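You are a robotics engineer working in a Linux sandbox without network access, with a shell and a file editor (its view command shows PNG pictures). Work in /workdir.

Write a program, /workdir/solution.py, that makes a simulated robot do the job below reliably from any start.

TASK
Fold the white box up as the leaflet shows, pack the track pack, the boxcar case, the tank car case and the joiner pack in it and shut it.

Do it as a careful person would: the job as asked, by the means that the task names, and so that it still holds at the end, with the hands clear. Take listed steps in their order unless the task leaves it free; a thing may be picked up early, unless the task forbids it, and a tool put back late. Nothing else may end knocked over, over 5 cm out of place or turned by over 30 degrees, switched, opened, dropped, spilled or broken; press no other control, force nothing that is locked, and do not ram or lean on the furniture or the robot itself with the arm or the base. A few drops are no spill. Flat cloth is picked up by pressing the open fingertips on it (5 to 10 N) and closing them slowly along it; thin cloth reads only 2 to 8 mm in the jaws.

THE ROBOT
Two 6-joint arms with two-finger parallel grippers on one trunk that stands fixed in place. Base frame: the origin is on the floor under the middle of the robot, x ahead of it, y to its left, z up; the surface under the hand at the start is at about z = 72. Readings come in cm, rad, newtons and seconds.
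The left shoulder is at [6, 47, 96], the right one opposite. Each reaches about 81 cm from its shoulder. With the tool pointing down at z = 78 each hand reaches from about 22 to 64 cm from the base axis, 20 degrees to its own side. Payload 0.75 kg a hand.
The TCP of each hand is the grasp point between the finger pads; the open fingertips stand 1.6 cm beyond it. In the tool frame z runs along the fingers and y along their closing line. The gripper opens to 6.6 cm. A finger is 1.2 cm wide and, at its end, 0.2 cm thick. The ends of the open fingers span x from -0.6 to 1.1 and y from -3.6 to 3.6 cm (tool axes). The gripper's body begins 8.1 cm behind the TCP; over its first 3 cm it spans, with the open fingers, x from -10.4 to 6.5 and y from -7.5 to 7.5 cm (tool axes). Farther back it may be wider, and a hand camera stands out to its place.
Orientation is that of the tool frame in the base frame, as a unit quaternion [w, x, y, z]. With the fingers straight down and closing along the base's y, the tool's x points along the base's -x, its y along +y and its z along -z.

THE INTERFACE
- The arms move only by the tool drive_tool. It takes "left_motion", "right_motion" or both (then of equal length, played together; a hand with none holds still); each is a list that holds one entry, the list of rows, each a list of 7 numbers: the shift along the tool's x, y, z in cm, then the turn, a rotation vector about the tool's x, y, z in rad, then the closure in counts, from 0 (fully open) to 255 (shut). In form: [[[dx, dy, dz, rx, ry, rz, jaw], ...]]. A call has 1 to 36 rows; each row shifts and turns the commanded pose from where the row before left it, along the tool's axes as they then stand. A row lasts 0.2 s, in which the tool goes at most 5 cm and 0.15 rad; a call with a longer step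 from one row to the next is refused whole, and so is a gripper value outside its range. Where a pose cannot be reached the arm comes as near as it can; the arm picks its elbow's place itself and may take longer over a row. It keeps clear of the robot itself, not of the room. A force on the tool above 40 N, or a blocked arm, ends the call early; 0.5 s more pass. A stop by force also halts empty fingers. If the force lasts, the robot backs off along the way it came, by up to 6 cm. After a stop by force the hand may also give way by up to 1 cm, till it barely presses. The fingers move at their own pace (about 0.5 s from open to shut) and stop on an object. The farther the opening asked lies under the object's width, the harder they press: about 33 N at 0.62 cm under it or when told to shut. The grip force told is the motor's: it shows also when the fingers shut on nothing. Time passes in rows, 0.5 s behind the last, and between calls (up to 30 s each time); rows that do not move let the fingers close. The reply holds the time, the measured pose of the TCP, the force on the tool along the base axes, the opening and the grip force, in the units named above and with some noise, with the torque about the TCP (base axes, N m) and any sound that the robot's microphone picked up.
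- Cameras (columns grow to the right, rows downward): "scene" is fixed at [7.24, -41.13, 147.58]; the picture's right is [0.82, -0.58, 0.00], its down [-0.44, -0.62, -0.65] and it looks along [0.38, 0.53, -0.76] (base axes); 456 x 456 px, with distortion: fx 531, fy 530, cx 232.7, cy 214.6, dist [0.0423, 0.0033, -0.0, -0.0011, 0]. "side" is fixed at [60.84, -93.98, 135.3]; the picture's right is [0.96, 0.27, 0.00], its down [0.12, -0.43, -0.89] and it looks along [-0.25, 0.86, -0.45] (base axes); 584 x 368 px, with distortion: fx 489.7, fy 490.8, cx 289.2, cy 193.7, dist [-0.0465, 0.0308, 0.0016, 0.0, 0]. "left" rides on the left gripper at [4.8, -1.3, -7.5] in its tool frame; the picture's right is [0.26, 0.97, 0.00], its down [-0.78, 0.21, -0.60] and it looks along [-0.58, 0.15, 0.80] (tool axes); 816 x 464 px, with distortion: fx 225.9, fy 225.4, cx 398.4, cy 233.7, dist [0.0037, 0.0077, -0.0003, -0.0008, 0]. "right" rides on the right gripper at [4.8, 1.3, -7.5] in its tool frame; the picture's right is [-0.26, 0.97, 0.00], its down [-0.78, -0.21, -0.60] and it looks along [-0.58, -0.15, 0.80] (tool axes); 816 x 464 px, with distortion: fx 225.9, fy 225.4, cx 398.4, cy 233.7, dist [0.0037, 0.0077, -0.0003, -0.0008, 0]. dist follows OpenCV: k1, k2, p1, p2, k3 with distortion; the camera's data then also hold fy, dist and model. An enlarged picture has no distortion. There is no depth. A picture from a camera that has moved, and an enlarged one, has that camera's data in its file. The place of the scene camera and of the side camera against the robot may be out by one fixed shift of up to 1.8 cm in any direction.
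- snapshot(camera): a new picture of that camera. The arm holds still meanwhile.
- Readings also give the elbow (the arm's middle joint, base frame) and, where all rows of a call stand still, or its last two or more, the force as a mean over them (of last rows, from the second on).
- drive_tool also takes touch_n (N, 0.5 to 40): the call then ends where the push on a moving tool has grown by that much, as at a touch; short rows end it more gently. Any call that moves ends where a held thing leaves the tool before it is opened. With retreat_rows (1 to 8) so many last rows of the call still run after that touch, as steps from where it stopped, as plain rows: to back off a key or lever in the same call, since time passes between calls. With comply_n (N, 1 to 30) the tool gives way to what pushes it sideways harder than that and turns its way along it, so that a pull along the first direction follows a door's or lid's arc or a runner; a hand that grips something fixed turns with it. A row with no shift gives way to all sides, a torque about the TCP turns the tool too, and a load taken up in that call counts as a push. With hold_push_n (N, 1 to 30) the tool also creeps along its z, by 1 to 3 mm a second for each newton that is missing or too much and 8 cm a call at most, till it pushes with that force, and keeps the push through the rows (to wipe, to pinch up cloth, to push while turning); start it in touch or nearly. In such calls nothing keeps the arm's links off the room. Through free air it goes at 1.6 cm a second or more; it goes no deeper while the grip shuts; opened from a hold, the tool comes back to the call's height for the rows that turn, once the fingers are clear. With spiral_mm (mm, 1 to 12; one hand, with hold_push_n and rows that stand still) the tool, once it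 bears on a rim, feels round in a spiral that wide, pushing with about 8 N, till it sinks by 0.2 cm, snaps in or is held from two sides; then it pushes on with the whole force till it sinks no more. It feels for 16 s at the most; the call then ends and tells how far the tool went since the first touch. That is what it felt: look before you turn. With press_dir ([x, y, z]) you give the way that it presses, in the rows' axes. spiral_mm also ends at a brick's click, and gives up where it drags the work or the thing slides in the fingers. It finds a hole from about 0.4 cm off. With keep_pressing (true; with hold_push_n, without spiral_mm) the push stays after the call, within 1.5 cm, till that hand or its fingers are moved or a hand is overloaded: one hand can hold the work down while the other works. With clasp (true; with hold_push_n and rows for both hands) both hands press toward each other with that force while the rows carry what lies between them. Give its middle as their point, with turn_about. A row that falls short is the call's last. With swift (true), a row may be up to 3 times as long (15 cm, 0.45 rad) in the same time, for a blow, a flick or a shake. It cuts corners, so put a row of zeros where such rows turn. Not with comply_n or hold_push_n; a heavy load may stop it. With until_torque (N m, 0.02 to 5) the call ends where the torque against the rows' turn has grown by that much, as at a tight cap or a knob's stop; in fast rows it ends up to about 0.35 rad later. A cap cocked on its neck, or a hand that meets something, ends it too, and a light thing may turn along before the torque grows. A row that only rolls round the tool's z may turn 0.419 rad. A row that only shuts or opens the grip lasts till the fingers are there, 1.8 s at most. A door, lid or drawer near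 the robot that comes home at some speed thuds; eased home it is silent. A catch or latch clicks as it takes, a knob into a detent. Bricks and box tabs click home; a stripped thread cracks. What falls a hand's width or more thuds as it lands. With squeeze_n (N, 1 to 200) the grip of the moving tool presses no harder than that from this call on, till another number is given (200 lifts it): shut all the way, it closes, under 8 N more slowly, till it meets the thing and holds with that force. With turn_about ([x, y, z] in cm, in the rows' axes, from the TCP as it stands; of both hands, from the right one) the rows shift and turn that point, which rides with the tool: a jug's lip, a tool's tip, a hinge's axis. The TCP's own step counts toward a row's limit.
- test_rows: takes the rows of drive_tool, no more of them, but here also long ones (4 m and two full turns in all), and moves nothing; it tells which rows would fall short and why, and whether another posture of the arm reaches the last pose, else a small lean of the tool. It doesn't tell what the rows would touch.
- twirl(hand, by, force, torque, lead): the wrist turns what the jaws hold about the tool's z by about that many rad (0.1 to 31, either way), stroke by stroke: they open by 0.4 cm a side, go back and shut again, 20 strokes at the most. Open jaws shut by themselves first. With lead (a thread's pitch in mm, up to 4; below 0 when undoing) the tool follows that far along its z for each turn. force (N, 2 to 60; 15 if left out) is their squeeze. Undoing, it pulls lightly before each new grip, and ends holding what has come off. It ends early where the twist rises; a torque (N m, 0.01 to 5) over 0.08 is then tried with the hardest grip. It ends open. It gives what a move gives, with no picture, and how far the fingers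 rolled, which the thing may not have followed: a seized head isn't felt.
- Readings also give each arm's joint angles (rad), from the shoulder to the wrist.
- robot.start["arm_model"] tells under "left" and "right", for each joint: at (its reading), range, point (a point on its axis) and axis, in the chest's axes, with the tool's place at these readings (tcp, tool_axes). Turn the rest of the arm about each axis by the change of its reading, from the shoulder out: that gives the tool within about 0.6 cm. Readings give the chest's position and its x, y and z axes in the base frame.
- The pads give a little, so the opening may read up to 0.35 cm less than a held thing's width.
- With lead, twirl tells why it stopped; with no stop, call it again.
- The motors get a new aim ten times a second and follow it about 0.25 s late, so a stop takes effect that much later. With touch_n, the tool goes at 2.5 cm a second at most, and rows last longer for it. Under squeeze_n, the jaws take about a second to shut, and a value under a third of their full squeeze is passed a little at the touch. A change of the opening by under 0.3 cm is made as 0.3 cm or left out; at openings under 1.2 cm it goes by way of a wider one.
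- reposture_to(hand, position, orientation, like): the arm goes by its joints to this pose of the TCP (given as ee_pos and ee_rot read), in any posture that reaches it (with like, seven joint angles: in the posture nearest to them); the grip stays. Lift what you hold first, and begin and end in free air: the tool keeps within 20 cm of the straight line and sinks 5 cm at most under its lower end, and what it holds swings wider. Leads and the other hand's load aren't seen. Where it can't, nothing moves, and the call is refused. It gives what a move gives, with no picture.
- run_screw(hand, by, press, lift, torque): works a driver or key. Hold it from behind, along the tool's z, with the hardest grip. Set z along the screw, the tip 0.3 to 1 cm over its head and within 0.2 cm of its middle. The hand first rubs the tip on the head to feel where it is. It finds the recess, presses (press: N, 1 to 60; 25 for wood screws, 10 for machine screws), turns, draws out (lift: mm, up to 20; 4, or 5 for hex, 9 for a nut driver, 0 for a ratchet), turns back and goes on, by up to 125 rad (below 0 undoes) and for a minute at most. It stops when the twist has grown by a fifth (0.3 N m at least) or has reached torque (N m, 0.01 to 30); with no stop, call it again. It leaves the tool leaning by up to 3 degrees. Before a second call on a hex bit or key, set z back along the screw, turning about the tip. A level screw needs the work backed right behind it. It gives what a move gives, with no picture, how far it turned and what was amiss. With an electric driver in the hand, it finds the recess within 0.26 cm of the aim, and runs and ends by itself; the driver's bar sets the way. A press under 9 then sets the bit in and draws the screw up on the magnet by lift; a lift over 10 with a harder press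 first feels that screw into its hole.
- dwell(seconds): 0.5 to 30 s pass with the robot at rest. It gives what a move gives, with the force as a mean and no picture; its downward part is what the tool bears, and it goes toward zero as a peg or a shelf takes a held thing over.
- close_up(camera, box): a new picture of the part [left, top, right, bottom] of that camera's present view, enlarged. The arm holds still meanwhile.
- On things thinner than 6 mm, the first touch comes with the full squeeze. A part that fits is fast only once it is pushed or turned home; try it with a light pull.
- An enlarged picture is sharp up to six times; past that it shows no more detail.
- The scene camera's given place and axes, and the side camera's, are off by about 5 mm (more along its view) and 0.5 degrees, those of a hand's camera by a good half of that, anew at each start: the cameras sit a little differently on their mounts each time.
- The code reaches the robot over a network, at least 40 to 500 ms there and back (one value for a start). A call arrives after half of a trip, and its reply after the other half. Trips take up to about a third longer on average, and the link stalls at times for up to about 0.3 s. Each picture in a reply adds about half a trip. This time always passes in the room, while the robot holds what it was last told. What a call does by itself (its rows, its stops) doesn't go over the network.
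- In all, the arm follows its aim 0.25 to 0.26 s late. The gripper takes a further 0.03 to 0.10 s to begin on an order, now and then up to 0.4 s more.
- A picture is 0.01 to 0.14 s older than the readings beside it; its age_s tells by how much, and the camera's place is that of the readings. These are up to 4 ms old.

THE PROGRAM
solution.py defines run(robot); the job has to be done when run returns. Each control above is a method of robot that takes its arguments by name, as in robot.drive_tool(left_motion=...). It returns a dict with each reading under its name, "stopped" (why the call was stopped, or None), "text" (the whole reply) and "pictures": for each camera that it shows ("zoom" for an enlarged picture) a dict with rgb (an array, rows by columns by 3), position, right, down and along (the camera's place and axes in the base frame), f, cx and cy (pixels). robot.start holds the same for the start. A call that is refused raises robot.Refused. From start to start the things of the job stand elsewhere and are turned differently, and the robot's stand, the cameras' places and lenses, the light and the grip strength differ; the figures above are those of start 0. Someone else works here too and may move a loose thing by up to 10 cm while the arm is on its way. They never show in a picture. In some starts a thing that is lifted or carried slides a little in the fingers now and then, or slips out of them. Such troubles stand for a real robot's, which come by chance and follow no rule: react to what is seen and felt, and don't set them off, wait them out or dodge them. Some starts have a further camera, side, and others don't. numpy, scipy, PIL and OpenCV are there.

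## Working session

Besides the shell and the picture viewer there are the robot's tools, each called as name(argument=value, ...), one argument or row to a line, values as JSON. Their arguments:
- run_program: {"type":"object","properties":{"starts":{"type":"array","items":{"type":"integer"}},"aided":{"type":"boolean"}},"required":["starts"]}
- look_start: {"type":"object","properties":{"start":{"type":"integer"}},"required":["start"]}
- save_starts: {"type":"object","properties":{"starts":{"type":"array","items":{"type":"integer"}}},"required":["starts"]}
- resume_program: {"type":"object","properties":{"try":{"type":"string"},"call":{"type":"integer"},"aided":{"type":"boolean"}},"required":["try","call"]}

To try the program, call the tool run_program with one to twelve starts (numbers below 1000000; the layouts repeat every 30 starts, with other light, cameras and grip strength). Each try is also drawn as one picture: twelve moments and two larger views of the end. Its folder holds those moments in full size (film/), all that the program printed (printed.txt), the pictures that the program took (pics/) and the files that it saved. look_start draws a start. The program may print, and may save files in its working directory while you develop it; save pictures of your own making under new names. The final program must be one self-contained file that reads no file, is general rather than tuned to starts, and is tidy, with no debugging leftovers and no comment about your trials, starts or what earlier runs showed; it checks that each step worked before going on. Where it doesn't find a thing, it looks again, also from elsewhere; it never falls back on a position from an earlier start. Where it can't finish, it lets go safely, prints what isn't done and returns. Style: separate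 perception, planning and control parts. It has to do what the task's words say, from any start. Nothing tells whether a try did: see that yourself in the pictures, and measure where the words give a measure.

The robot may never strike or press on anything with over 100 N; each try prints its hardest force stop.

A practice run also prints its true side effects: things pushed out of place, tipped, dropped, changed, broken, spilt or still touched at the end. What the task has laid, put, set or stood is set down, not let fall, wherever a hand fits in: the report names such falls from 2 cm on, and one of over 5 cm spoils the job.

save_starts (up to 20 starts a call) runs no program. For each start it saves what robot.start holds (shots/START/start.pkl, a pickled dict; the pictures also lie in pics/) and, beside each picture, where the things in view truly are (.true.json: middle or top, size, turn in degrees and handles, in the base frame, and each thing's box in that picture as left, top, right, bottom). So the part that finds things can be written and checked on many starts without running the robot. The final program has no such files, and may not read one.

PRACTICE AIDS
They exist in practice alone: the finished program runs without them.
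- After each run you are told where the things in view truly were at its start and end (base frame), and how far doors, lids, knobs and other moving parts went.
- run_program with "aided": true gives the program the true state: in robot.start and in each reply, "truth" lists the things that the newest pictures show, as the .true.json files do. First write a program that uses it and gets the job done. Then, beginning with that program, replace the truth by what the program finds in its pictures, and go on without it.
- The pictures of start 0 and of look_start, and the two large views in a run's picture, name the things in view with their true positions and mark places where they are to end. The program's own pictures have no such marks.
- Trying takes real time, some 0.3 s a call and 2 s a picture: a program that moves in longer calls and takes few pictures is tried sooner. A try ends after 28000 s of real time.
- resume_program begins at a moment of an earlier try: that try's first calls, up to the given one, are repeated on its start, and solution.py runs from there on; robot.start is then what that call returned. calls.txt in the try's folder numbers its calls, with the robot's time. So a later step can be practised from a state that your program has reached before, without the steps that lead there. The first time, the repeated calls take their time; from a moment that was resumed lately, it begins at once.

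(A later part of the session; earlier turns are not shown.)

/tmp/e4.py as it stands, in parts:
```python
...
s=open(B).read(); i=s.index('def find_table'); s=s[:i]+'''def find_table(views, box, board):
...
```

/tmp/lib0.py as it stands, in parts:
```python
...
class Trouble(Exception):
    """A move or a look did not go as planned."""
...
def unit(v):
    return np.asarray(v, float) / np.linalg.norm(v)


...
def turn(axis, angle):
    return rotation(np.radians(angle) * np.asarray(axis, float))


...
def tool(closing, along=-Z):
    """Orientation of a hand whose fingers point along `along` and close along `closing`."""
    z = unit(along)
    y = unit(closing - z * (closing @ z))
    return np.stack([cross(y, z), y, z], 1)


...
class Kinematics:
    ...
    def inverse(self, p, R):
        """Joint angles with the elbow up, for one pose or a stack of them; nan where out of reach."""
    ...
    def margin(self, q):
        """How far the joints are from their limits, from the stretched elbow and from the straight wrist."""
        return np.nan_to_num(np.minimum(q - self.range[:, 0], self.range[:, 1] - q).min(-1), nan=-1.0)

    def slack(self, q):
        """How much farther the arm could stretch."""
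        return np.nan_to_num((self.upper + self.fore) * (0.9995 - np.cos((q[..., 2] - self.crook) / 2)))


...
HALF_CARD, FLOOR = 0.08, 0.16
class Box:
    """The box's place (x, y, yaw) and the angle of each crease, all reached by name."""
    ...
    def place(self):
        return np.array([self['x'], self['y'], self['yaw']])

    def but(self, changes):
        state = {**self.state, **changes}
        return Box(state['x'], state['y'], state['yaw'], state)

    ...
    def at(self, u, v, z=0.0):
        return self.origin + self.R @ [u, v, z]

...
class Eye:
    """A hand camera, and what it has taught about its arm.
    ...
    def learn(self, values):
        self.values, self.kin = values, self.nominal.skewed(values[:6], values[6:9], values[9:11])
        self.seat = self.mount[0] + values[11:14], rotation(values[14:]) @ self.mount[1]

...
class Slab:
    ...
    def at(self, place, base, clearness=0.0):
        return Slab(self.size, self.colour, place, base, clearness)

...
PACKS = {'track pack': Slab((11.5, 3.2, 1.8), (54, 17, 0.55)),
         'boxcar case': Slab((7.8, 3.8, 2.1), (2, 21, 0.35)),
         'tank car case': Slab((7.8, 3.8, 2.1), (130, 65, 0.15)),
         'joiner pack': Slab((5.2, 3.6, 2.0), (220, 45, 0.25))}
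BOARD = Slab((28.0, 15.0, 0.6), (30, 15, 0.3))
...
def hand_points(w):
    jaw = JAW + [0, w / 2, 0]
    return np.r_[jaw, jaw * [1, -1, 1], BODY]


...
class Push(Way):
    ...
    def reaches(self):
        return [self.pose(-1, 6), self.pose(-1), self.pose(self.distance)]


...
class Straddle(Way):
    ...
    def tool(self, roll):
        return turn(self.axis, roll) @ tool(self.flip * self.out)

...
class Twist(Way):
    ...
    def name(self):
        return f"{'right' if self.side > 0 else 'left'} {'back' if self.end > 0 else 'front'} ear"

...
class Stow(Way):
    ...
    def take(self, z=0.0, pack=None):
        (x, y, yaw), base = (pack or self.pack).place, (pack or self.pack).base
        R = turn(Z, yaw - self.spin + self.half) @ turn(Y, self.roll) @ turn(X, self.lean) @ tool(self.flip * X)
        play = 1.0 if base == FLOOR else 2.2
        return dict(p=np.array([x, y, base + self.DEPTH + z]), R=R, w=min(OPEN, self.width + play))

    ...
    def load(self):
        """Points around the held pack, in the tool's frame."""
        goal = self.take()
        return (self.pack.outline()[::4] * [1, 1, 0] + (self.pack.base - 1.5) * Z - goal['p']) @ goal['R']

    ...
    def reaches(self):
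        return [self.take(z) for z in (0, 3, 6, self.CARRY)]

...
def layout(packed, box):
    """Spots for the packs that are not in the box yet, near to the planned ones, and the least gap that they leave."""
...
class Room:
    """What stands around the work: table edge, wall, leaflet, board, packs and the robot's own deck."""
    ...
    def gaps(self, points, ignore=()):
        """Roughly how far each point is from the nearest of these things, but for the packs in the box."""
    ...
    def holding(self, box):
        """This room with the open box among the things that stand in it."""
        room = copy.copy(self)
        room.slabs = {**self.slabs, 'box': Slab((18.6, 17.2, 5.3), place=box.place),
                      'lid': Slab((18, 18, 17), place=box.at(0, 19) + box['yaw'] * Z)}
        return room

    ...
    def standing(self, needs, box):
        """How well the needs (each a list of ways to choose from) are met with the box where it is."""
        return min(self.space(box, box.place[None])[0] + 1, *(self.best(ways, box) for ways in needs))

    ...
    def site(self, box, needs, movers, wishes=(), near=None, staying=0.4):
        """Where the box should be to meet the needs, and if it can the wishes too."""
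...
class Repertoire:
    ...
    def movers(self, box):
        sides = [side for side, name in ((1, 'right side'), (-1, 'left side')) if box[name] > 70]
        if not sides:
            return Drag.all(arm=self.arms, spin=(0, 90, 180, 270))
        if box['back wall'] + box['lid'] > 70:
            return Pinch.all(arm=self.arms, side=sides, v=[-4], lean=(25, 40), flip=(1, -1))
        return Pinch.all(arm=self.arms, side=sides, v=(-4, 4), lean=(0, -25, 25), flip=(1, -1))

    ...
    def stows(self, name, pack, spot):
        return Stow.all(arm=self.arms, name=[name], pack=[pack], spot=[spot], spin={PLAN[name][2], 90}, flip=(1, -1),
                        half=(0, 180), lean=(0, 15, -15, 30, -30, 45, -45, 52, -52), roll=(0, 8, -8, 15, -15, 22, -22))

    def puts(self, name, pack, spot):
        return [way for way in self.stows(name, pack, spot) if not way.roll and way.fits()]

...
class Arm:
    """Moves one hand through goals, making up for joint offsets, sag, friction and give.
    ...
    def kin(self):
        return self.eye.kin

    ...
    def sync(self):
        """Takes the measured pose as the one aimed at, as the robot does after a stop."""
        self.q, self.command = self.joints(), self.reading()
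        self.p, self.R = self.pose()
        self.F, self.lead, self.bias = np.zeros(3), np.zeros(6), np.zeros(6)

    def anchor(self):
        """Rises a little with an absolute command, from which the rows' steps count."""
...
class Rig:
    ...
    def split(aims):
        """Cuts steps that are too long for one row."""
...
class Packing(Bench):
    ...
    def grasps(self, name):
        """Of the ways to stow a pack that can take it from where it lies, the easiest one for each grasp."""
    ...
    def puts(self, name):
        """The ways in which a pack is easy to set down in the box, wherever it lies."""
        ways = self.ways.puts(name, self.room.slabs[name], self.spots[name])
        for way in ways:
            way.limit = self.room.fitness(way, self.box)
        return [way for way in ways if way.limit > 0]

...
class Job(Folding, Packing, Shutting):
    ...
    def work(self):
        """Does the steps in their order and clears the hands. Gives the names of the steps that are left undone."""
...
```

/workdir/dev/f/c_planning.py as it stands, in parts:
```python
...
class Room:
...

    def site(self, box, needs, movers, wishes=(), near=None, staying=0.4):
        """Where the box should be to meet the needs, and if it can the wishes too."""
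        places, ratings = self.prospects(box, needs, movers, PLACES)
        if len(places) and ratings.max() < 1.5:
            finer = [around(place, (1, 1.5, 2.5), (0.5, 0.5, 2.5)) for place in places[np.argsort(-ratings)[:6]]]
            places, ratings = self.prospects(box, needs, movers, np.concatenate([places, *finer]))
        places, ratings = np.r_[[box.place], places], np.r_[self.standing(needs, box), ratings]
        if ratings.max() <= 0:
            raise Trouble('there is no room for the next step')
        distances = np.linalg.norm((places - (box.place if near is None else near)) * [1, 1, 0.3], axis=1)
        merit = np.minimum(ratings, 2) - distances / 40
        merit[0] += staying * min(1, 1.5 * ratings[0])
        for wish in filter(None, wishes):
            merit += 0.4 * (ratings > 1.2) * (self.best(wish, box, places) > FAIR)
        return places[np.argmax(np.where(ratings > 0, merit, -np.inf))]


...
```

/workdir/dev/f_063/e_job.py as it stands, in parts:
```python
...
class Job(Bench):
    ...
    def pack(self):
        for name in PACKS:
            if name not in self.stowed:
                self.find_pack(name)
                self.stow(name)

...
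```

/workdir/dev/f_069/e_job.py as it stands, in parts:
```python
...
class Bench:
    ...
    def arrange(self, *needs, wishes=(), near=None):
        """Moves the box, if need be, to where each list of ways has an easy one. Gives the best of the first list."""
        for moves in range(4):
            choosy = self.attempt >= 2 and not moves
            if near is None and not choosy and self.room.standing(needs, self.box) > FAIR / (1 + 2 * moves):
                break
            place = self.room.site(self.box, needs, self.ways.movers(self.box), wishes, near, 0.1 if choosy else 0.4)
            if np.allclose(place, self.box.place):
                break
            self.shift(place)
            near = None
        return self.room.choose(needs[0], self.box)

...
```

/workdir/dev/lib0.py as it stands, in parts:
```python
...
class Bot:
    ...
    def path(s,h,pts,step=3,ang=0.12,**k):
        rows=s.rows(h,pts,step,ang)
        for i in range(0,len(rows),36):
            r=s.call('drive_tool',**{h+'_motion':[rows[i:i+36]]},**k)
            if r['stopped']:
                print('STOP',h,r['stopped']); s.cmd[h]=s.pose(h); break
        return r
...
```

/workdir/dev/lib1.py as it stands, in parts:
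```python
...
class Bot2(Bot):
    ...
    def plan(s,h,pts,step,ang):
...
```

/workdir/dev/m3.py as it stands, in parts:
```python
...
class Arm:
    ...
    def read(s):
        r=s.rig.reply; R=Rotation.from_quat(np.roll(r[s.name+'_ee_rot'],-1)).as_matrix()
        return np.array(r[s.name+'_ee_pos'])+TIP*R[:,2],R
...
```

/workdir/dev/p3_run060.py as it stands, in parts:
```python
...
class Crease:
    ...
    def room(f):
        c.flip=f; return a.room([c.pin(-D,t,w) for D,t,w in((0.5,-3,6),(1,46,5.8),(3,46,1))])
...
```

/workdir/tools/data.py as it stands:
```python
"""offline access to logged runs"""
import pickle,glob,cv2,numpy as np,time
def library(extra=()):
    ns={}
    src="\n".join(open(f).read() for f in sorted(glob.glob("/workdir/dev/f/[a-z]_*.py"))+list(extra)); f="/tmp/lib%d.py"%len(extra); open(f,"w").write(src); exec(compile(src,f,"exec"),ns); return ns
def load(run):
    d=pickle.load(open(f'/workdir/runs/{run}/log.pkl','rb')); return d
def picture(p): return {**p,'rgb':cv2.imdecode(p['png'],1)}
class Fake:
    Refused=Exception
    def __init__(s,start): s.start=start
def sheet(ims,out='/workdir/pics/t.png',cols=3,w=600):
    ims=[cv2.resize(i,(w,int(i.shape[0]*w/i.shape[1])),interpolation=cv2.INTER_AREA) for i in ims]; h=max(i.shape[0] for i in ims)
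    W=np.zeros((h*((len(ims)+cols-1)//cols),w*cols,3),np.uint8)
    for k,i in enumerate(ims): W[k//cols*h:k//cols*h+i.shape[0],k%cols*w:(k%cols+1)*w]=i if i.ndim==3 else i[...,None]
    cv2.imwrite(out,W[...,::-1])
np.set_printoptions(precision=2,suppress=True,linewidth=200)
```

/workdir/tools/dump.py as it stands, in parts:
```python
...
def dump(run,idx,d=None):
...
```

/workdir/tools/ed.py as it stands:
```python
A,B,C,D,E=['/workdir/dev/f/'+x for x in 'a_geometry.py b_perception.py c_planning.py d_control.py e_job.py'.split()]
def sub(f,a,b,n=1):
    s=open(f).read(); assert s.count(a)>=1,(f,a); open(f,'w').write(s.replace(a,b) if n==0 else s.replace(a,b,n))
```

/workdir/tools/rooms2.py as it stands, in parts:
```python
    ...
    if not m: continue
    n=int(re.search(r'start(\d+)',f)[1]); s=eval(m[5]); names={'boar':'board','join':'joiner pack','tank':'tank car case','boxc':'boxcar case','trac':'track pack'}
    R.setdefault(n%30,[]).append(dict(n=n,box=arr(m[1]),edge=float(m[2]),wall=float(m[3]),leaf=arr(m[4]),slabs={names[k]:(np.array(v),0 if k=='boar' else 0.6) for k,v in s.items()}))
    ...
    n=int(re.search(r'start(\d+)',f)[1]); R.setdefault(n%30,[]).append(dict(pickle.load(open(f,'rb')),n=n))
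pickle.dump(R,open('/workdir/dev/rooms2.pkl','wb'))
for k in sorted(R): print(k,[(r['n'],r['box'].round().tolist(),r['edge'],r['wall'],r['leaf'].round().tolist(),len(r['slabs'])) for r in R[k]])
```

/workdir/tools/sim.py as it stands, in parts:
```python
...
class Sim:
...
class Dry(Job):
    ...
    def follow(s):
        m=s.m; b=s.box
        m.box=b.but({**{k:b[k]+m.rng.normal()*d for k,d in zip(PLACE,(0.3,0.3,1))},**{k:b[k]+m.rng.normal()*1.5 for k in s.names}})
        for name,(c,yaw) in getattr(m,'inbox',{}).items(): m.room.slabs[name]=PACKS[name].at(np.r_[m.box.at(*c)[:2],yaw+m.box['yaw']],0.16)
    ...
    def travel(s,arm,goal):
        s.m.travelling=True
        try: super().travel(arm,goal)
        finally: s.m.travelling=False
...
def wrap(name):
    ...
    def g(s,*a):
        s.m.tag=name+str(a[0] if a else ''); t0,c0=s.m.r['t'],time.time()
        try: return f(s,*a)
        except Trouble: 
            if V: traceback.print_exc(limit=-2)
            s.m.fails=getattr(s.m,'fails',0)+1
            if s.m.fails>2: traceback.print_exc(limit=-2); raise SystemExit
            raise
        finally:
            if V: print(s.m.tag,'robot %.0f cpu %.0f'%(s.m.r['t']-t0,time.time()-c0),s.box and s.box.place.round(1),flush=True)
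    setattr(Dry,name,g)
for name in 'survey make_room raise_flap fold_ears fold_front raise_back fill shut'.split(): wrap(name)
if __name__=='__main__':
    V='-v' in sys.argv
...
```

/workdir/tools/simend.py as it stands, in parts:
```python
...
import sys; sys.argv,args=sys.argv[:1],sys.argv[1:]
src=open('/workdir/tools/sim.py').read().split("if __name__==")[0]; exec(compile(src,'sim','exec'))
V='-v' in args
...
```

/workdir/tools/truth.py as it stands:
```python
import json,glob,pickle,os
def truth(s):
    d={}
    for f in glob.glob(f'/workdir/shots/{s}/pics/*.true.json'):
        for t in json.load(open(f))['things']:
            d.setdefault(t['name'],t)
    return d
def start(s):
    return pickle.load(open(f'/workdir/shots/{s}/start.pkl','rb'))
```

```bash
cd /workdir; python3 - <<'EOF'
import sys; sys.path.insert(0,'tools')
from ed import *
sub(E,"""            place = self.room.site(self.box, needs, self.ways.movers(self.box), wishes, near, 0.1 if choosy else 0.4)
            if np.allclose(place, self.box.place):
""","""            place = self.room.site(self.box, needs, self.ways.movers(self.box), wishes, near, 0.1 if choosy else 0.4,
                                   cramped=self.attempt >= 3)
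            if np.allclose(place, self.box.place):
""")
sub(C,'''    def site(self, box, needs, movers, wishes=(), near=None, staying=0.4):
        """Where the box should be to meet the needs, and if it can the wishes too."""
''','''    def site(self, box, needs, movers, wishes=(), near=None, staying=0.4, cramped=False):
        """Where the box should be to meet the needs, and if it can the wishes too.

        If no place will do, that is a trouble; with `cramped`, the box then stays where it is.
        """
''')
sub(C,"""        if ratings.max() <= 0:
            raise Trouble('there is no room""","""        if ratings.max() <= 0 and not cramped:
            raise Trouble('there is no room""")
EOF
cat > tools/plan.py <<'EOF'
"""planning-only mock on the rooms that real surveys gave; args: layout[:seed]"""
import sys; sys.argv,args=sys.argv[:1],sys.argv[1:]
src=open('/workdir/tools/sim.py').read().split("if __name__==")[0]; exec(compile(src,'sim','exec'))
V='-v' in args; R2=pickle.load(open('/workdir/dev/rooms2.pkl','rb'))
Sim.check=lambda *a:None
def drive(s,**k):
    s.travelling=False; return _drive(s,**k)
_drive=Sim.drive_tool; Sim.drive_tool=drive
Arm.look=lambda s:None
class Plan(Dry):
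    def survey(s):
        m=s.m
        for a in s.arms: a.eye.learn(m.eyes[a.name].values); a.sync(); a.anchor()
        s.room=copy.deepcopy(m.room); s.box=m.box; s.views=[1]; s.low=[]; s.shifts=0
    def observe(s,arm):
        s.names=[n for g in s.doubts for n in g if not(s.box['lid']>90)]; s.follow(); s.box=s.m.box; s.doubts=(); s.views=[1]
    def approach(s,arm,goal): s.travel(arm,goal)
    def spot(s,name,views,near=None): s.room.slabs[name]=s.m.room.slabs[name]; return True
    def seek(s,names,views=()):
        for n in names: s.spot(n,0)
    def abut(s,way):
        Job.abut(s,way); r=s.m.room; r.slabs={k:v.at(v.place+max(0,way.distance-1.3)*way.inward,v.base) if v.base!=FLOOR else v for k,v in r.slabs.items()}
    def shift(s,place): s.shifts+=1; super().shift(place)
    def arrange(s,*needs,**k):
        w=super().arrange(*needs,**k); f=s.room.standing(needs,s.box)
        if f<0.35: s.low.append('%s %.1f'%(s.m.tag.replace('raise_flap',''),f))
        return w
    def carry(s,way,end):
        s.relays=getattr(s,'relays',0)+(end.base!=FLOOR); s.m.tag='carry'; Job.carry(s,way,end)
for a in [a for a in args if a!='-v']:
    n,seed=map(int,(a+':0').split(':')[:2]); m=Sim(n); m.rng=np.random.default_rng(n+100*seed); t0=time.time()
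    for e in m.eyes.values(): e.learn(m.rng.normal(size=17)*Eye.SPREAD*0.6)
    d=R2[n][-1]; g=m.rng.normal
    m.room=Room(d['edge']+0.3*g(),d['wall'],d['leaf']+g(size=3)*[0.4,1,0.7]); sh=np.r_[g(size=2)*0.3,0]
    m.room.slabs={k:PACKS.get(k,BOARD).at(v[0]+sh,v[1]) for k,v in d['slabs'].items()}; m.box=Box(*d['box']+sh); j=Plan(m); print('LAYOUT',a,flush=True)
    try: print('  undone',j.work(),'shifts',j.shifts,'relays',getattr(j,'relays',0),'low',j.low,'robot %.0f cpu %.0f'%(m.r['t'],time.time()-t0),flush=True)
    except SystemExit: print('  GAVE UP',m.tag,j.box.place,flush=True)
    except Exception: traceback.print_exc(limit=-3)
EOF
export OMP_NUM_THREADS=1; (python3 tools/plan.py 6 -v > /tmp/a.txt 2>&1 & python3 tools/plan.py 11 > /tmp/b.txt 2>&1; wait); cat /tmp/a.txt /tmp/b.txt
```

```text
LAYOUT 6
make_room robot 0 cpu 1 [32.5 27.  33.3]
   shift [32.5 27.  33.3] [35.5  27.   33.28]
raise_flapright side robot 108 cpu 1 [35.4 27.8 33.9]
raise_flapleft side robot 86 cpu 1 [35.2 26.9 35.4]
   shift [35.2 26.9 35.4] [41.5 28.  10. ]
   shift [41.7 27.6  8.1] [37.5 28.  -5. ]
fold_ears robot 210 cpu 20 [37.  27.9 -3.9]
fold_front robot 64 cpu 6 [33.8 11.8 -2.4]
   shift [33.8 11.8 -2.4] [ 32.5  40.  -20. ]
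raise_flapright lid wing robot 92 cpu 4 [ 33.3  39.6 -20.8]
raise_flapleft lid wing robot 72 cpu 0 [ 34.2  39.6 -19.1]
raise_flaplid flap robot 44 cpu 0 [ 34.6  39.7 -20.9]
   shift [ 34.6  39.7 -20.9] [32.  10.   2.5]
raise_back robot 93 cpu 8 [31.9  9.6  2.8]
carry robot 202 cpu 9 [32.1 10.1  7.3]
shut robot 97 cpu 0 [32.4 10.1  8.9]
  undone [] shifts 5 relays 1 low ['fold_ears 0.3'] robot 1075 cpu 52
LAYOUT 11
  undone [] shifts 4 relays 1 low ['fold_ears 0.3'] robot 1097 cpu 53
```

```bash
cd /workdir; export OMP_NUM_THREADS=1; (python3 tools/plan.py 0 1 2 3 4 5 7 8 9 10 12 13 14 15 > /tmp/a.txt 2>&1 & python3 tools/plan.py 16 17 18 19 20 21 22 23 24 25 26 27 28 29 > /tmp/b.txt 2>&1; wait); cat /tmp/a.txt /tmp/b.txt
```

```text
Still running in the background as job /tmp/bash_jobs.1000/6dc2753c8e5c (pid 5408).
```

```bash
cd /workdir; cat /tmp/bash_jobs.1000/6dc2753c8e5c/rc 2>/dev/null; cat /tmp/a.txt /tmp/b.txt
```

```text
0
LAYOUT 0
  undone [] shifts 5 relays 1 low [] robot 1058 cpu 51
LAYOUT 1
  undone [] shifts 6 relays 0 low [] robot 1046 cpu 53
LAYOUT 2
  undone [] shifts 5 relays 2 low [] robot 1153 cpu 45
LAYOUT 3
  undone [] shifts 7 relays 1 low [] robot 1101 cpu 53
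LAYOUT 4
  undone [] shifts 5 relays 0 low [] robot 1005 cpu 52
LAYOUT 5
  undone [] shifts 7 relays 1 low [] robot 1082 cpu 47
LAYOUT 7
  undone [] shifts 6 relays 0 low [] robot 1012 cpu 47
LAYOUT 8
  undone [] shifts 6 relays 0 low [] robot 1020 cpu 45
LAYOUT 9
  undone [] shifts 7 relays 1 low [] robot 1070 cpu 55
LAYOUT 10
  undone [] shifts 6 relays 0 low [] robot 1004 cpu 60
LAYOUT 12
  undone [] shifts 5 relays 2 low [] robot 1133 cpu 53
LAYOUT 13
Traceback (most recent call last):
  File "/tmp/lib0.py", line 2226, in make_room
    self.shove(self.room.push(ways, -Y, board.place * [1, 1, 0] - 2 * X), distance)
               ~~~~~~~~~~~~~~^^^^^^^^^^^^^^^^^^^^^^^^^^^^^^^^^^^^^^^^^^^
  File "/tmp/lib0.py", line 1287, in push
    raise Trouble('no hand can reach the board')
Trouble: no hand can reach the board
Trying to make room: no hand can reach the board
Trying to make room: no hand can reach the board
  GAVE UP make_room [48.94 28.45 -4.44]
LAYOUT 14
  undone [] shifts 6 relays 0 low ['fold_ears 0.1'] robot 1081 cpu 62
LAYOUT 15
  undone [] shifts 6 relays 0 low [] robot 1019 cpu 58
LAYOUT 16
Traceback (most recent call last):
  File "sim", line 162, in g
  File "/tmp/lib0.py", line 2426, in fill
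    raise Trouble('no hand can reach the packs')
Trouble: no hand can reach the packs
Trying to pack the box: no hand can reach the packs
Trying to pack the box: no hand can reach the packs
  GAVE UP fill [35.93 10.67 13.45]
LAYOUT 17
  undone [] shifts 6 relays 0 low [] robot 1026 cpu 51
LAYOUT 18
  undone [] shifts 6 relays 1 low [] robot 1116 cpu 45
LAYOUT 19
  undone [] shifts 6 relays 0 low [] robot 1029 cpu 49
LAYOUT 20
  undone [] shifts 6 relays 0 low [] robot 1088 cpu 52
LAYOUT 21
  undone [] shifts 7 relays 2 low [] robot 1156 cpu 59
LAYOUT 22
  undone [] shifts 6 relays 2 low [] robot 1161 cpu 51
LAYOUT 23
  undone [] shifts 8 relays 0 low [] robot 1071 cpu 51
LAYOUT 24
  undone [] shifts 7 relays 0 low [] robot 1055 cpu 54
LAYOUT 25
  undone [] shifts 5 relays 0 low [] robot 995 cpu 46
LAYOUT 26
  undone [] shifts 6 relays 1 low [] robot 1014 cpu 62
LAYOUT 27
  undone [] shifts 5 relays 0 low [] robot 1013 cpu 47
LAYOUT 28
  undone [] shifts 6 relays 0 low [] robot 995 cpu 59
LAYOUT 29
  undone [] shifts 6 relays 1 low ['raise_back 0.3'] robot 1123 cpu 58
```

```bash
cd /workdir; export OMP_NUM_THREADS=1; sed -i 's/if s.m.fails>2:/if s.m.fails>8:/' tools/sim.py; python3 - <<'EOF'
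s=open('tools/plan.py').read()
s=s.replace("s.m.tag='carry'; Job.carry(s,way,end)","s.m.tag='carry'\n        if V: print('   carry' if end.base==FLOOR else '   RELAY',way.name[:5],way.arm.name,way.lean,way.roll,round(way.limit,1),way.pack.place.round(),end.place.round())\n        Job.carry(s,way,end)")
s=s.replace("print('  GAVE UP',m.tag,j.box.place,flush=True)","print('  GAVE UP',m.tag,j.box.place,{k[:4]:(v.place.round(1).tolist(),v.base) for k,v in j.room.slabs.items()},flush=True); pickle.dump(dict(box=j.box.state,room=(j.room.edge,j.room.wall,j.room.leaflet.place,{k:(v.place,v.base) for k,v in j.room.slabs.items()}),values=[a.eye.values for a in j.arms],spots=j.spots),open('/tmp/gave%d.pkl'%n,'wb'))")
open('tools/plan.py','w').write(s)
EOF
(python3 tools/plan.py 13 -v > /tmp/a.txt 2>&1 & python3 tools/plan.py 16 -v > /tmp/b.txt 2>&1; wait); cat /tmp/a.txt /tmp/b.txt | grep -v "^  File\|^    \S.*Trouble\|~~~\|Traceback\|^Trouble\|self.shove" | cut -c1-260
```

```text
LAYOUT 13
make_room robot 0 cpu 2 [49.2 28.5 -4.2]
Trying to make room: no hand can reach the board
make_room robot 0 cpu 2 [48.7 28.4 -4.9]
Trying to make room: no hand can reach the board
make_room robot 0 cpu 2 [48.9 28.5 -4.4]
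Trying to make room: no hand can reach the board
make_room robot 0 cpu 0 [49.  28.3 -3.9]
   shift [49.  28.3 -3.9] [39.5  23.5  -3.91]
raise_flapright side robot 102 cpu 2 [39.7 24.5 -4.2]
   shift [39.7 24.5 -4.2] [49. 30. 40.]
raise_flapleft side robot 101 cpu 6 [47.9 29.8 42.5]
   shift [47.9 29.8 42.5] [41.5 30.  10. ]
   shift [41.7 30.1 10. ] [ 47.   29.  -42.5]
fold_ears robot 218 cpu 19 [ 46.9  29.8 -43.6]
   shift [ 46.9  29.8 -43.6] [38.5 26.  -5. ]
fold_front robot 79 cpu 8 [38.3 12.6 10. ]
   shift [38.3 12.6 10. ] [56.5 18.  30. ]
raise_flapright lid wing robot 86 cpu 7 [56.8 18.6 30.8]
   shift [56.6 19.4 32.4] [56.5 22.  25. ]
raise_flapleft lid wing robot 101 cpu 6 [56.7 21.4 22.8]
raise_flaplid flap robot 45 cpu 0 [55.8 22.  22.5]
   shift [55.8 22.  22.5] [41.5 13.  17.5]
raise_back robot 96 cpu 10 [42.8 13.4 16.9]
   shift [42.8 13.4 16.9] [40.5 12.5 20. ]
   carry track right 30 0 1.8 [49. -8. 68.] [ 36.  11. 110.]
   carry joine left 30 0 1.2 [42. -6. 61.] [41. 19. 20.]
   RELAY tank  right -15 0 1.6 [ 55. -11.  64.] [ 48.  -4. 131.]
   carry tank  left -30 0 0.9 [ 48.  -5. 131.] [ 46.  13. 111.]
   RELAY boxca right 15 -15 0.8 [ 62. -13.  70.] [ 49.  -4. 137.]
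   carry boxca left -30 0 0.6 [ 49.  -5. 137.] [ 41.  11. 109.]
carry robot 298 cpu 32 [39.7 12.7 19.2]
shut robot 97 cpu 0 [39.5 12.3 19.1]
  undone [] shifts 9 relays 2 low [] robot 1237 cpu 97
LAYOUT 16
make_room robot 0 cpu 2 [48.8 30.  -2.3]
   shift [48.8 30.  -2.3] [38.5  22.   -2.26]
raise_flapright side robot 107 cpu 1 [39.2 23.1 -4.3]
   shift [39.2 23.1 -4.3] [47.5 24.  35. ]
raise_flapleft side robot 98 cpu 5 [48.1 24.9 33.8]
   shift [48.1 24.9 33.8] [43. 28.  5.]
   shift [42.7 27.9  3.9] [ 40.  28. -35.]
fold_ears robot 211 cpu 19 [ 40.4  27.6 -35.5]
   shift [ 40.4  27.6 -35.5] [38.5 24.  -5. ]
fold_front robot 79 cpu 8 [37.6 11.2  7.3]
   shift [37.6 11.2  7.3] [56.5 16.  30. ]
raise_flapright lid wing robot 115 cpu 7 [54.6 16.  28.3]
   shift [54.6 16.  28.3] [56.5 16.  25. ]
raise_flapleft lid wing robot 87 cpu 7 [55.8 17.2 24.9]
raise_flaplid flap robot 43 cpu 1 [56.  16.9 25.1]
   shift [56.  16.9 25.1] [37.5 11.   7.5]
raise_back robot 90 cpu 11 [36.9 11.   9.2]
   carry track right 30 -8 0.5 [57. -7. 92.] [32. 10. 99.]
   carry boxca right 30 0 1.6 [ 43.  -7. -88.] [ 37.   9. 101.]
   RELAY tank  right 30 0 2.2 [50. -7. 86.] [ 48.  -4. 108.]
   carry tank  left -30 0 1.2 [ 48.  -4. 108.] [ 41.  10. 101.]
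carry robot 138 cpu 12 [36.  11.1 12.2]
Trying to pack the box: no hand can reach the packs
fill robot 0 cpu 1 [36.3 10.7 11.9]
Trying to pack the box: no hand can reach the packs
fill robot 0 cpu 1 [35.9 10.7 13.4]
Trying to pack the box: no hand can reach the packs
fill robot 0 cpu 1 [36.3 11.4 14.9]
Trying to pack the box: no hand can reach the packs
fill robot 0 cpu 1 [36.6 11.7 14.2]
Trying to pack the box: no hand can reach the packs
fill robot 0 cpu 1 [36.6 11.9 15.1]
Trying to pack the box: no hand can reach the packs
fill robot 0 cpu 1 [36.8 11.6 14.1]
Trying to pack the box: no hand can reach the packs
fill robot 0 cpu 1 [36.4 12.2 14. ]
Trying to pack the box: no hand can reach the packs
fill robot 0 cpu 1 [36.7 12.2 13.9]
  GAVE UP fill [36.71 12.2  13.89] {'boar': ([53.2, -6.9, -1.0], 0), 'trac': ([31.7, 10.9, 103.9], 0.16), 'boxc': ([37.0, 10.5, -76.1], 0.16), 'tank': ([41.9, 11.7, 103.9], 0.16), 'join': ([63.6, -7.0, 82.7], 0.6)}
```

```bash
cd /workdir; cat > /tmp/p16.py <<'EOF'
import sys; sys.path.insert(0,'/workdir/tools')
from resurvey import *
d=pickle.load(open('/tmp/gave16.pkl','rb')); j=Job(Fake(start(16)))
for a,v in zip(j.arms,d['values']): a.eye.learn(v)
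r=j.room=Room(*d['room'][:3]); r.slabs={k:(PACKS.get(k,BOARD)).at(*v) for k,v in d['room'][3].items()}; box=j.box=Box().but(d['box']); j.spots=d['spots']
print(r.leaflet.place,r.edge,j.spots); name='joiner pack'
ways=j.ways.stows(name,r.slabs[name],j.spots[name]); room=r.holding(box)
out=[]
for w in ways:
    goals=w.reaches(); es=[]
    for g in goals:
        q=w.arm.kin.inverse(g['p'],g['R']); pts=g['p']+hand_points(g['w'])@g['R'].T
        es.append((10*w.arm.kin.margin(q),1.3*w.arm.kin.slack(q),room.gaps(pts,['board',name]).min()))
    es=np.array(es); out.append((es.min(),w.arm.name,w.spin,w.flip,w.half,w.lean,w.roll,round(w.cost,1),es.min(0).round(1),es.min(1).round(1)))
for o in sorted(out,key=lambda o:-o[0])[:22]: print(*o[1:])
print([(w.arm.name,w.spin,w.lean,w.roll,w.flip,round(w.limit,2)) for w in j.grasps(name)])
print([(w.arm.name,w.lean,w.flip,round(w.limit,2)) for w in j.puts(name)])
EOF
OMP_NUM_THREADS=1 python3 /tmp/p16.py; grep -h "RELAY\|carry" runs/06[46]_start46/diag.txt runs/066_start76/diag.txt | cut -c1-150
```

```text
[74.56 14.57  7.13] 31.9511952719053 {'joiner pack': array([2.4, 5.1])}
right 0 1 0 -45 -22 11.3 [0.4 5.7 9. ] [0.4 1.1 1.8 2.7]
right 0 -1 0 -45 -22 11.3 [0.4 5.7 9. ] [0.4 1.1 1.8 2.7]
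right 0 1 180 45 22 11.3 [0.4 5.7 9. ] [0.4 1.1 1.8 2.7]
right 0 -1 180 45 22 11.3 [0.4 5.7 9. ] [0.4 1.1 1.8 2.7]
right 0 1 0 -52 -22 11.4 [0.2 6.1 8.4] [0.2 0.9 1.6 2.6]
right 0 1 180 52 22 11.4 [0.2 6.1 8.4] [0.2 0.9 1.6 2.6]
right 0 -1 0 -52 -22 11.4 [0.2 6.1 8.4] [0.2 0.9 1.6 2.6]
right 0 -1 180 52 22 11.4 [0.2 6.1 8.4] [0.2 0.9 1.6 2.6]
right 0 1 0 -30 -22 11.1 [ 0.2  3.4 11.3] [0.2 0.8 1.4 2.1]
right 0 1 180 30 22 11.1 [ 0.2  3.4 10.9] [0.2 0.8 1.4 2.1]
right 0 -1 0 -30 -22 11.1 [ 0.2  3.4 10.9] [0.2 0.8 1.4 2.1]
right 0 -1 180 30 22 11.1 [ 0.2  3.4 11.3] [0.2 0.8 1.4 2.1]
right 90 1 0 45 -22 11.3 [ 0.1  4.6 10.8] [0.1 0.8 1.4 2.3]
right 90 1 180 -45 22 2.3 [ 0.1  4.6 10.5] [0.1 0.8 1.4 2.3]
right 90 -1 0 45 -22 2.3 [ 0.1  4.6 10.5] [0.1 0.8 1.4 2.3]
right 90 -1 180 -45 22 11.3 [ 0.1  4.6 10.8] [0.1 0.8 1.4 2.3]
right 90 1 0 30 -22 2.1 [ 0.   3.  10.8] [0.  0.6 1.2 1.9]
right 90 -1 0 30 -22 2.1 [ 0.   3.  10.7] [0.  0.6 1.2 1.9]
right 90 1 180 -30 22 2.1 [ 0.   3.  10.7] [0.  0.6 1.2 1.9]
right 90 -1 180 -30 22 2.1 [ 0.   3.  10.8] [0.  0.6 1.2 1.9]
right 0 1 0 -45 -15 1.7 [0.  4.2 8.1] [0.  0.7 1.3 2.2]
right 0 1 180 45 15 10.7 [0.  4.2 8.1] [0.  0.7 1.3 2.2]
[]
[('left', 0, 1, np.float64(2.1)), ('left', 15, 1, np.float64(1.95)), ('left', 30, 1, np.float64(1.8)), ('left', 0, 1, np.float64(2.1)), ('left', 15, 1, np.float64(1.95)), ('left', 30, 1, np.float64(1.8)), ('left', 0, -1, np.float64(2.1)), ('left', 15, -1, np.float64(1.95)), ('left', 30, -1, np.float64(1.8)), ('left', 0, -1, np.float64(2.1)), ('left', 15, -1, np.float64(1.95)), ('left', 30, -1, np.float64(1.8))]
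#936 t2569 carry boxcar case left -30 0 1.1 1.1
#1064 t3121 carry track pack right 30 -8 0.8 0.8 [-5.  0.]
#1091 t3178 carry boxcar case right 30 0 1.6 1.4 [-0.15 -2.35]
#1118 t3242 RELAY tank car case right 15 0 2.3 [ 46.    -4.5  108.95] 0.6
#1142 t3289 carry tank car case left -30 0 1.4 1.4 [ 5.04 -2.38]
#1187 t3422 RELAY joiner pack right 30 0 1.6 [47.5 -3.  12. ] 0.6
#1209 t3471 carry joiner pack left 30 0 1.1 1.1 [2.4  4.83]
```

```bash
cd /workdir; grep -h "spot joine\|abut\|survey" runs/066_start76/diag.txt | cut -c1-220 | head; cat >> /tmp/p16.py <<'EOF'
np.set_printoptions(precision=2,suppress=True,linewidth=200)
print('values',j.right.eye.values[:9]); k=j.right.kin; print(k.range)
w=[w for w in ways if w.arm.name=='right' and w.spin==0 and w.lean==-45 and w.roll==-15][0]; g=w.take(); print(k.inverse(g['p'],g['R']))
for dd in (0,1,2,3): 
    p=g['p']+dd*unit((k.shoulder-g['p'])*[1,1,0]); print(dd,10*k.margin(k.inverse(p,g['R'])))
import glob
V=[]
for f in glob.glob('/tmp/069_start*.pkl'): V.append(pickle.load(open(f,'rb'))['values'])
V=np.array(V); print(np.degrees(V[:,1,:6])); print(np.degrees(V[:,0,:6]))
EOF
OMP_NUM_THREADS=1 python3 /tmp/p16.py | tail -26; python3 - <<'EOF'
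import pickle,numpy as np
R=pickle.load(open('/workdir/dev/rooms2.pkl','rb'))
for n in range(30):
    d=R[n][-1]; ds={k[:4]:min(np.hypot(v[0][0]-6,v[0][1]-s*47) for s in(1,-1)) for k,v in d['slabs'].items() if k!='board'}
    k=max(ds,key=ds.get)
    if ds[k]>62: print(n,k,round(ds[k],1),d['slabs']['board'][0])
EOF
```

```text
#54 t209 survey [48.42 29.74 -2.3 ] [47.1 30.4 -1. ] edge 32.6 wall 83.5 [74.67 14.    7.  ] {'boar': [52.8, -7.1, -1.0], 'trac': [56.2, -7.2, -88.6], 'boxc': [42.3, -6.9, -87.5], 'tank': [49.1, -7.1, 85.5], 'join': [63.
#1064 t3121 spot joine  2 1.00 0.6  [63.2 -7.3 83.1] err [ 0.2 -0.1  0.4] z [72.6, 74.6] tilt 0
#1091 t3178 spot joine  2 1.00 0.6  [63.2 -7.3 83.7] err [ 0.2 -0.1  1. ] z [72.6, 74.6] tilt 0
#1118 t3242 spot joine  2 1.00 0.6  [63.2 -7.3 83.5] err [ 0.2 -0.1  0.8] z [72.6, 74.6] tilt 0
#1142 t3289 spot joine  2 0.86 0.6  [ 63.2  -7.3 -94.5] err [ 0.2 -0.1  2.8] z [72.6, 74.6] tilt 0
#1175 t3390 spot joine  2 0.98 0.6  [63.3 -7.2 83.2] err [ 0.3 -0.   0.5] z [72.6, 74.6] tilt 0
#1177 t3401 spot joine  1 1.00 0.6  [63.2 -7.3 82.4] err [ 0.2 -0.1 -0.3] z [72.6, 74.6] tilt 0
#1187 t3422 spot joine  2 0.52 0.6  [ 59.3  -7.8 -55.5] err [ 0.9  0.4 -0.2] z [72.6, 76.2] tilt 90
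#1189 t3431 spot joine  1 0.73 0.6  [ 59.1  -7.7 -55.5] err [ 0.8  0.5 -0.2] z [72.6, 76.2] tilt 90
#1209 t3471 spot joine  2 0.49 0.6  [47.3 -3.6 11. ] err [0.1 0.1 0.3] z [72.6, 76.2] tilt 90
[]
[('left', 0, 1, np.float64(2.1)), ('left', 15, 1, np.float64(1.95)), ('left', 30, 1, np.float64(1.8)), ('left', 0, 1, np.float64(2.1)), ('left', 15, 1, np.float64(1.95)), ('left', 30, 1, np.float64(1.8)), ('left', 0, -1, np.float64(2.1)), ('left', 15, -1, np.float64(1.95)), ('left', 30, -1, np.float64(1.8)), ('left', 0, -1, np.float64(2.1)), ('left', 15, -1, np.float64(1.95)), ('left', 30, -1, np.float64(1.8))]
values [-0.   -0.04  0.02 -0.05  0.01 -0.    0.02  0.03 -0.04]
[[-3.05  3.05]
 [-1.82  1.22]
 [ 0.35  2.78]
 [-3.05  3.05]
 [ 0.2   2.2 ]
 [-3.05  3.05]]
[ 0.74  1.22  0.85 -0.86  0.55  1.63]
0 0.014252483567707142
1 0.44252659563775776
2 0.8233655445943833
3 1.169100224415096
[[-1.09 -0.1  -0.06  2.43 -0.25  0.39]
 [-0.08  0.1  -0.06 -0.18  1.36  0.28]
 [ 0.   -0.64  0.5   0.69  0.05 -2.51]
 [-0.7   0.05  0.09  2.84 -0.14  1.87]
 [ 0.13 -0.07  0.25 -1.21  1.27  2.53]
 [-0.36  0.29  0.17  2.29 -0.59  0.97]]
[[ 1.12 -0.23 -0.74 -3.46 -0.65  0.57]
 [ 0.29  0.15 -0.42 -0.53  0.62 -0.66]
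 [-0.72  0.46 -0.04  1.53  1.04  5.25]
 [ 0.6  -0.09  0.09 -2.23  0.77 -2.08]
 [ 0.    0.71 -0.32  0.73  0.31 -0.54]
 [ 1.23  0.08  0.07 -4.33 -0.42  1.99]]
3 join 63.2 [44.  -4.5 -9.5]
5 boxc 62.4 [41.3 -8.  24.5]
6 boxc 64.4 [43.62 -8.3  41.  ]
11 boxc 62.7 [39.9 -2.7 25.3]
13 boxc 65.1 [ 52.3  -9.8 -22.5]
14 boxc 62.9 [ 45.   -3.9 -19.5]
16 join 69.7 [52.8 -7.1 -1. ]
17 join 64.0 [ 53.   -8.2 -82.5]
20 boxc 67.3 [ 53.1  -7.4 -20.5]
21 boxc 68.7 [48.9 -7.2 26. ]
22 join 66.7 [ 52.   -7.6 -17. ]
23 join 62.9 [ 50.7 -15.8  -3.5]
24 boxc 63.8 [ 55.1 -25.3   7.5]
26 boxc 64.7 [ 54.8 -23.   15. ]
```

```bash
cd /workdir; cat > /tmp/p16b.py <<'EOF'
import sys; sys.path.insert(0,'/workdir/tools')
from resurvey import *
j=Job(Fake(start(16))); k=j.right.kin
for name,place in (('joiner pack',(63.4,-7.2,83)),('boxcar case',(58.3,-2.6,-61))):
  print(name)
  for spin in (0,90):
    for skew in (0,10,15,20,25):
      row=[]
      for roll in (0,8,15,22):
        best=-9
        for sk in (skew,-skew):
         for ro in (roll,-roll):
          for lean in (30,-30,45,-45,52,-52):
           for flip in (1,-1):
            for half in (0,180):
                if lean*flip>30: continue
                R=turn(Z,place[2]-spin+half+sk)@turn(Y,ro)@turn(X,lean)@tool(flip*X)
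                best=max(best,min(10*k.margin(k.inverse(np.r_[place[:2],z],R)) for z in (1.4,12)))
        row.append(round(float(best),2))
      print(' spin',spin,'skew',skew,row)
EOF
OMP_NUM_THREADS=1 python3 /tmp/p16b.py; grep -n "TIPPED\|tilt 90" runs/066_start76/diag.txt | head -3; sed -n '/#1142/,/#1209/p' runs/066_start76/diag.txt | cut -c1-170
```

```text
joiner pack
 spin 0 skew 0 [-0.86, -0.02, 0.58, 0.98]
 spin 0 skew 10 [0.3, 0.76, 1.11, 0.93]
 spin 0 skew 15 [0.68, 1.03, 0.82, 0.81]
 spin 0 skew 20 [0.97, 1.19, 0.46, 0.71]
 spin 0 skew 25 [1.08, 0.91, 0.58, 0.54]
 spin 90 skew 0 [-9.0, -0.86, 0.04, 0.59]
 spin 90 skew 10 [-0.37, 0.3, 0.8, 1.13]
 spin 90 skew 15 [0.17, 0.66, 1.05, 1.16]
 spin 90 skew 20 [0.58, 0.95, 1.1, 0.83]
 spin 90 skew 25 [0.89, 1.14, 0.47, 0.74]
boxcar case
 spin 0 skew 0 [0.66, 1.45, 1.33, 1.03]
 spin 0 skew 10 [1.41, 1.08, 1.1, 1.5]
 spin 0 skew 15 [1.16, 1.48, 1.49, 1.43]
 spin 0 skew 20 [0.83, 1.39, 1.46, 1.4]
 spin 0 skew 25 [1.01, 1.47, 1.37, 1.42]
 spin 90 skew 0 [-9.0, -9.0, -9.0, -2.12]
 spin 90 skew 10 [-9.0, -9.0, -9.0, -0.07]
 spin 90 skew 15 [-9.0, -9.0, -1.08, 0.37]
 spin 90 skew 20 [-9.0, -2.32, -0.35, 0.71]
 spin 90 skew 25 [-9.0, -0.81, 0.12, 0.96]
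140:#1187 t3422 spot joine  2 0.52 0.6  [ 59.3  -7.8 -55.5] err [ 0.9  0.4 -0.2] z [72.6, 76.2] tilt 90
142:#1189 t3431 spot joine  1 0.73 0.6  [ 59.1  -7.7 -55.5] err [ 0.8  0.5 -0.2] z [72.6, 76.2] tilt 90
146:#1209 t3471 spot joine  2 0.49 0.6  [47.3 -3.6 11. ] err [0.1 0.1 0.3] z [72.6, 76.2] tilt 90
#1142 t3289 spot tank   2 1.00 0.6  [ 46.   -4.5 -73.1] err [ 0.3 -0.2  0.2] z [72.6, 74.7] tilt 0
#1142 t3289 spot joine  2 0.86 0.6  [ 63.2  -7.3 -94.5] err [ 0.2 -0.1  2.8] z [72.6, 74.6] tilt 0
#1142 t3289 carry tank car case left -30 0 1.4 1.4 [ 5.04 -2.38]
#1147 t3316 spot tank   1 0.93 0.6  [ 45.8  -4.4 -73.1] err [ 0.  -0.1  0.2] z [72.6, 74.7] tilt 0
#1169 t3364 obs 61 l 2 cpu1  x 39.0(+0.0) y 10.4(-0.3) yaw -1.3(+0.7)  
#1169 t3364 spot track  3 0.74 0.16  [-5.3  0.4] err [ 0.1 -0.3 -0. ] z [72.2, 74.0] tilt 0
#1169 t3364 spot boxca  3 0.98 0.16  [-1.  -3.6] err [ 0.2 -0.2 -1.2] z [72.2, 74.3] tilt 0
#1169 t3364 spot tank   3 1.00 0.16  [ 4.2 -2. ] err [ 0.1 -0.2  0.8] z [72.2, 74.3] tilt 0
#1175 t3390 spot joine  2 0.98 0.6  [63.3 -7.2 83.2] err [ 0.3 -0.   0.5] z [72.6, 74.6] tilt 0
#1175 t3390 RAKE joiner pack right [63.28 -7.25 83.17] [ 58.78 -11.75  83.17]
#1177 t3401 spot joine  1 1.00 0.6  [63.2 -7.3 82.4] err [ 0.2 -0.1 -0.3] z [72.6, 74.6] tilt 0
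#1183 t3410 spot track  3 0.74 0.16  [-5.3  0.4] err [ 0.1 -0.3 -0. ] z [72.2, 74.0] tilt 0
#1183 t3410 spot boxca  3 0.98 0.16  [-1.  -3.6] err [ 0.2 -0.2 -1.2] z [72.2, 74.3] tilt 0
#1183 t3410 spot tank   3 1.00 0.16  [ 4.2 -2. ] err [ 0.1 -0.2  0.8] z [72.2, 74.3] tilt 0
#1187 t3422 spot joine  2 0.52 0.6  [ 59.3  -7.8 -55.5] err [ 0.9  0.4 -0.2] z [72.6, 76.2] tilt 90
#1187 t3422 RELAY joiner pack right 30 0 1.6 [47.5 -3.  12. ] 0.6
#1189 t3431 spot joine  1 0.73 0.6  [ 59.1  -7.7 -55.5] err [ 0.8  0.5 -0.2] z [72.6, 76.2] tilt 90
#1205 t3460 spot track  3 0.74 0.16  [-5.3  0.4] err [ 0.1 -0.3 -0. ] z [72.2, 74.0] tilt 0
#1205 t3460 spot boxca  3 0.98 0.16  [-1.  -3.6] err [ 0.2 -0.2 -1.2] z [72.2, 74.3] tilt 0
#1205 t3460 spot tank   3 1.00 0.16  [ 4.2 -2. ] err [ 0.1 -0.2  0.8] z [72.2, 74.3] tilt 0
#1209 t3471 spot joine  2 0.49 0.6  [47.3 -3.6 11. ] err [0.1 0.1 0.3] z [72.6, 76.2] tilt 90
```

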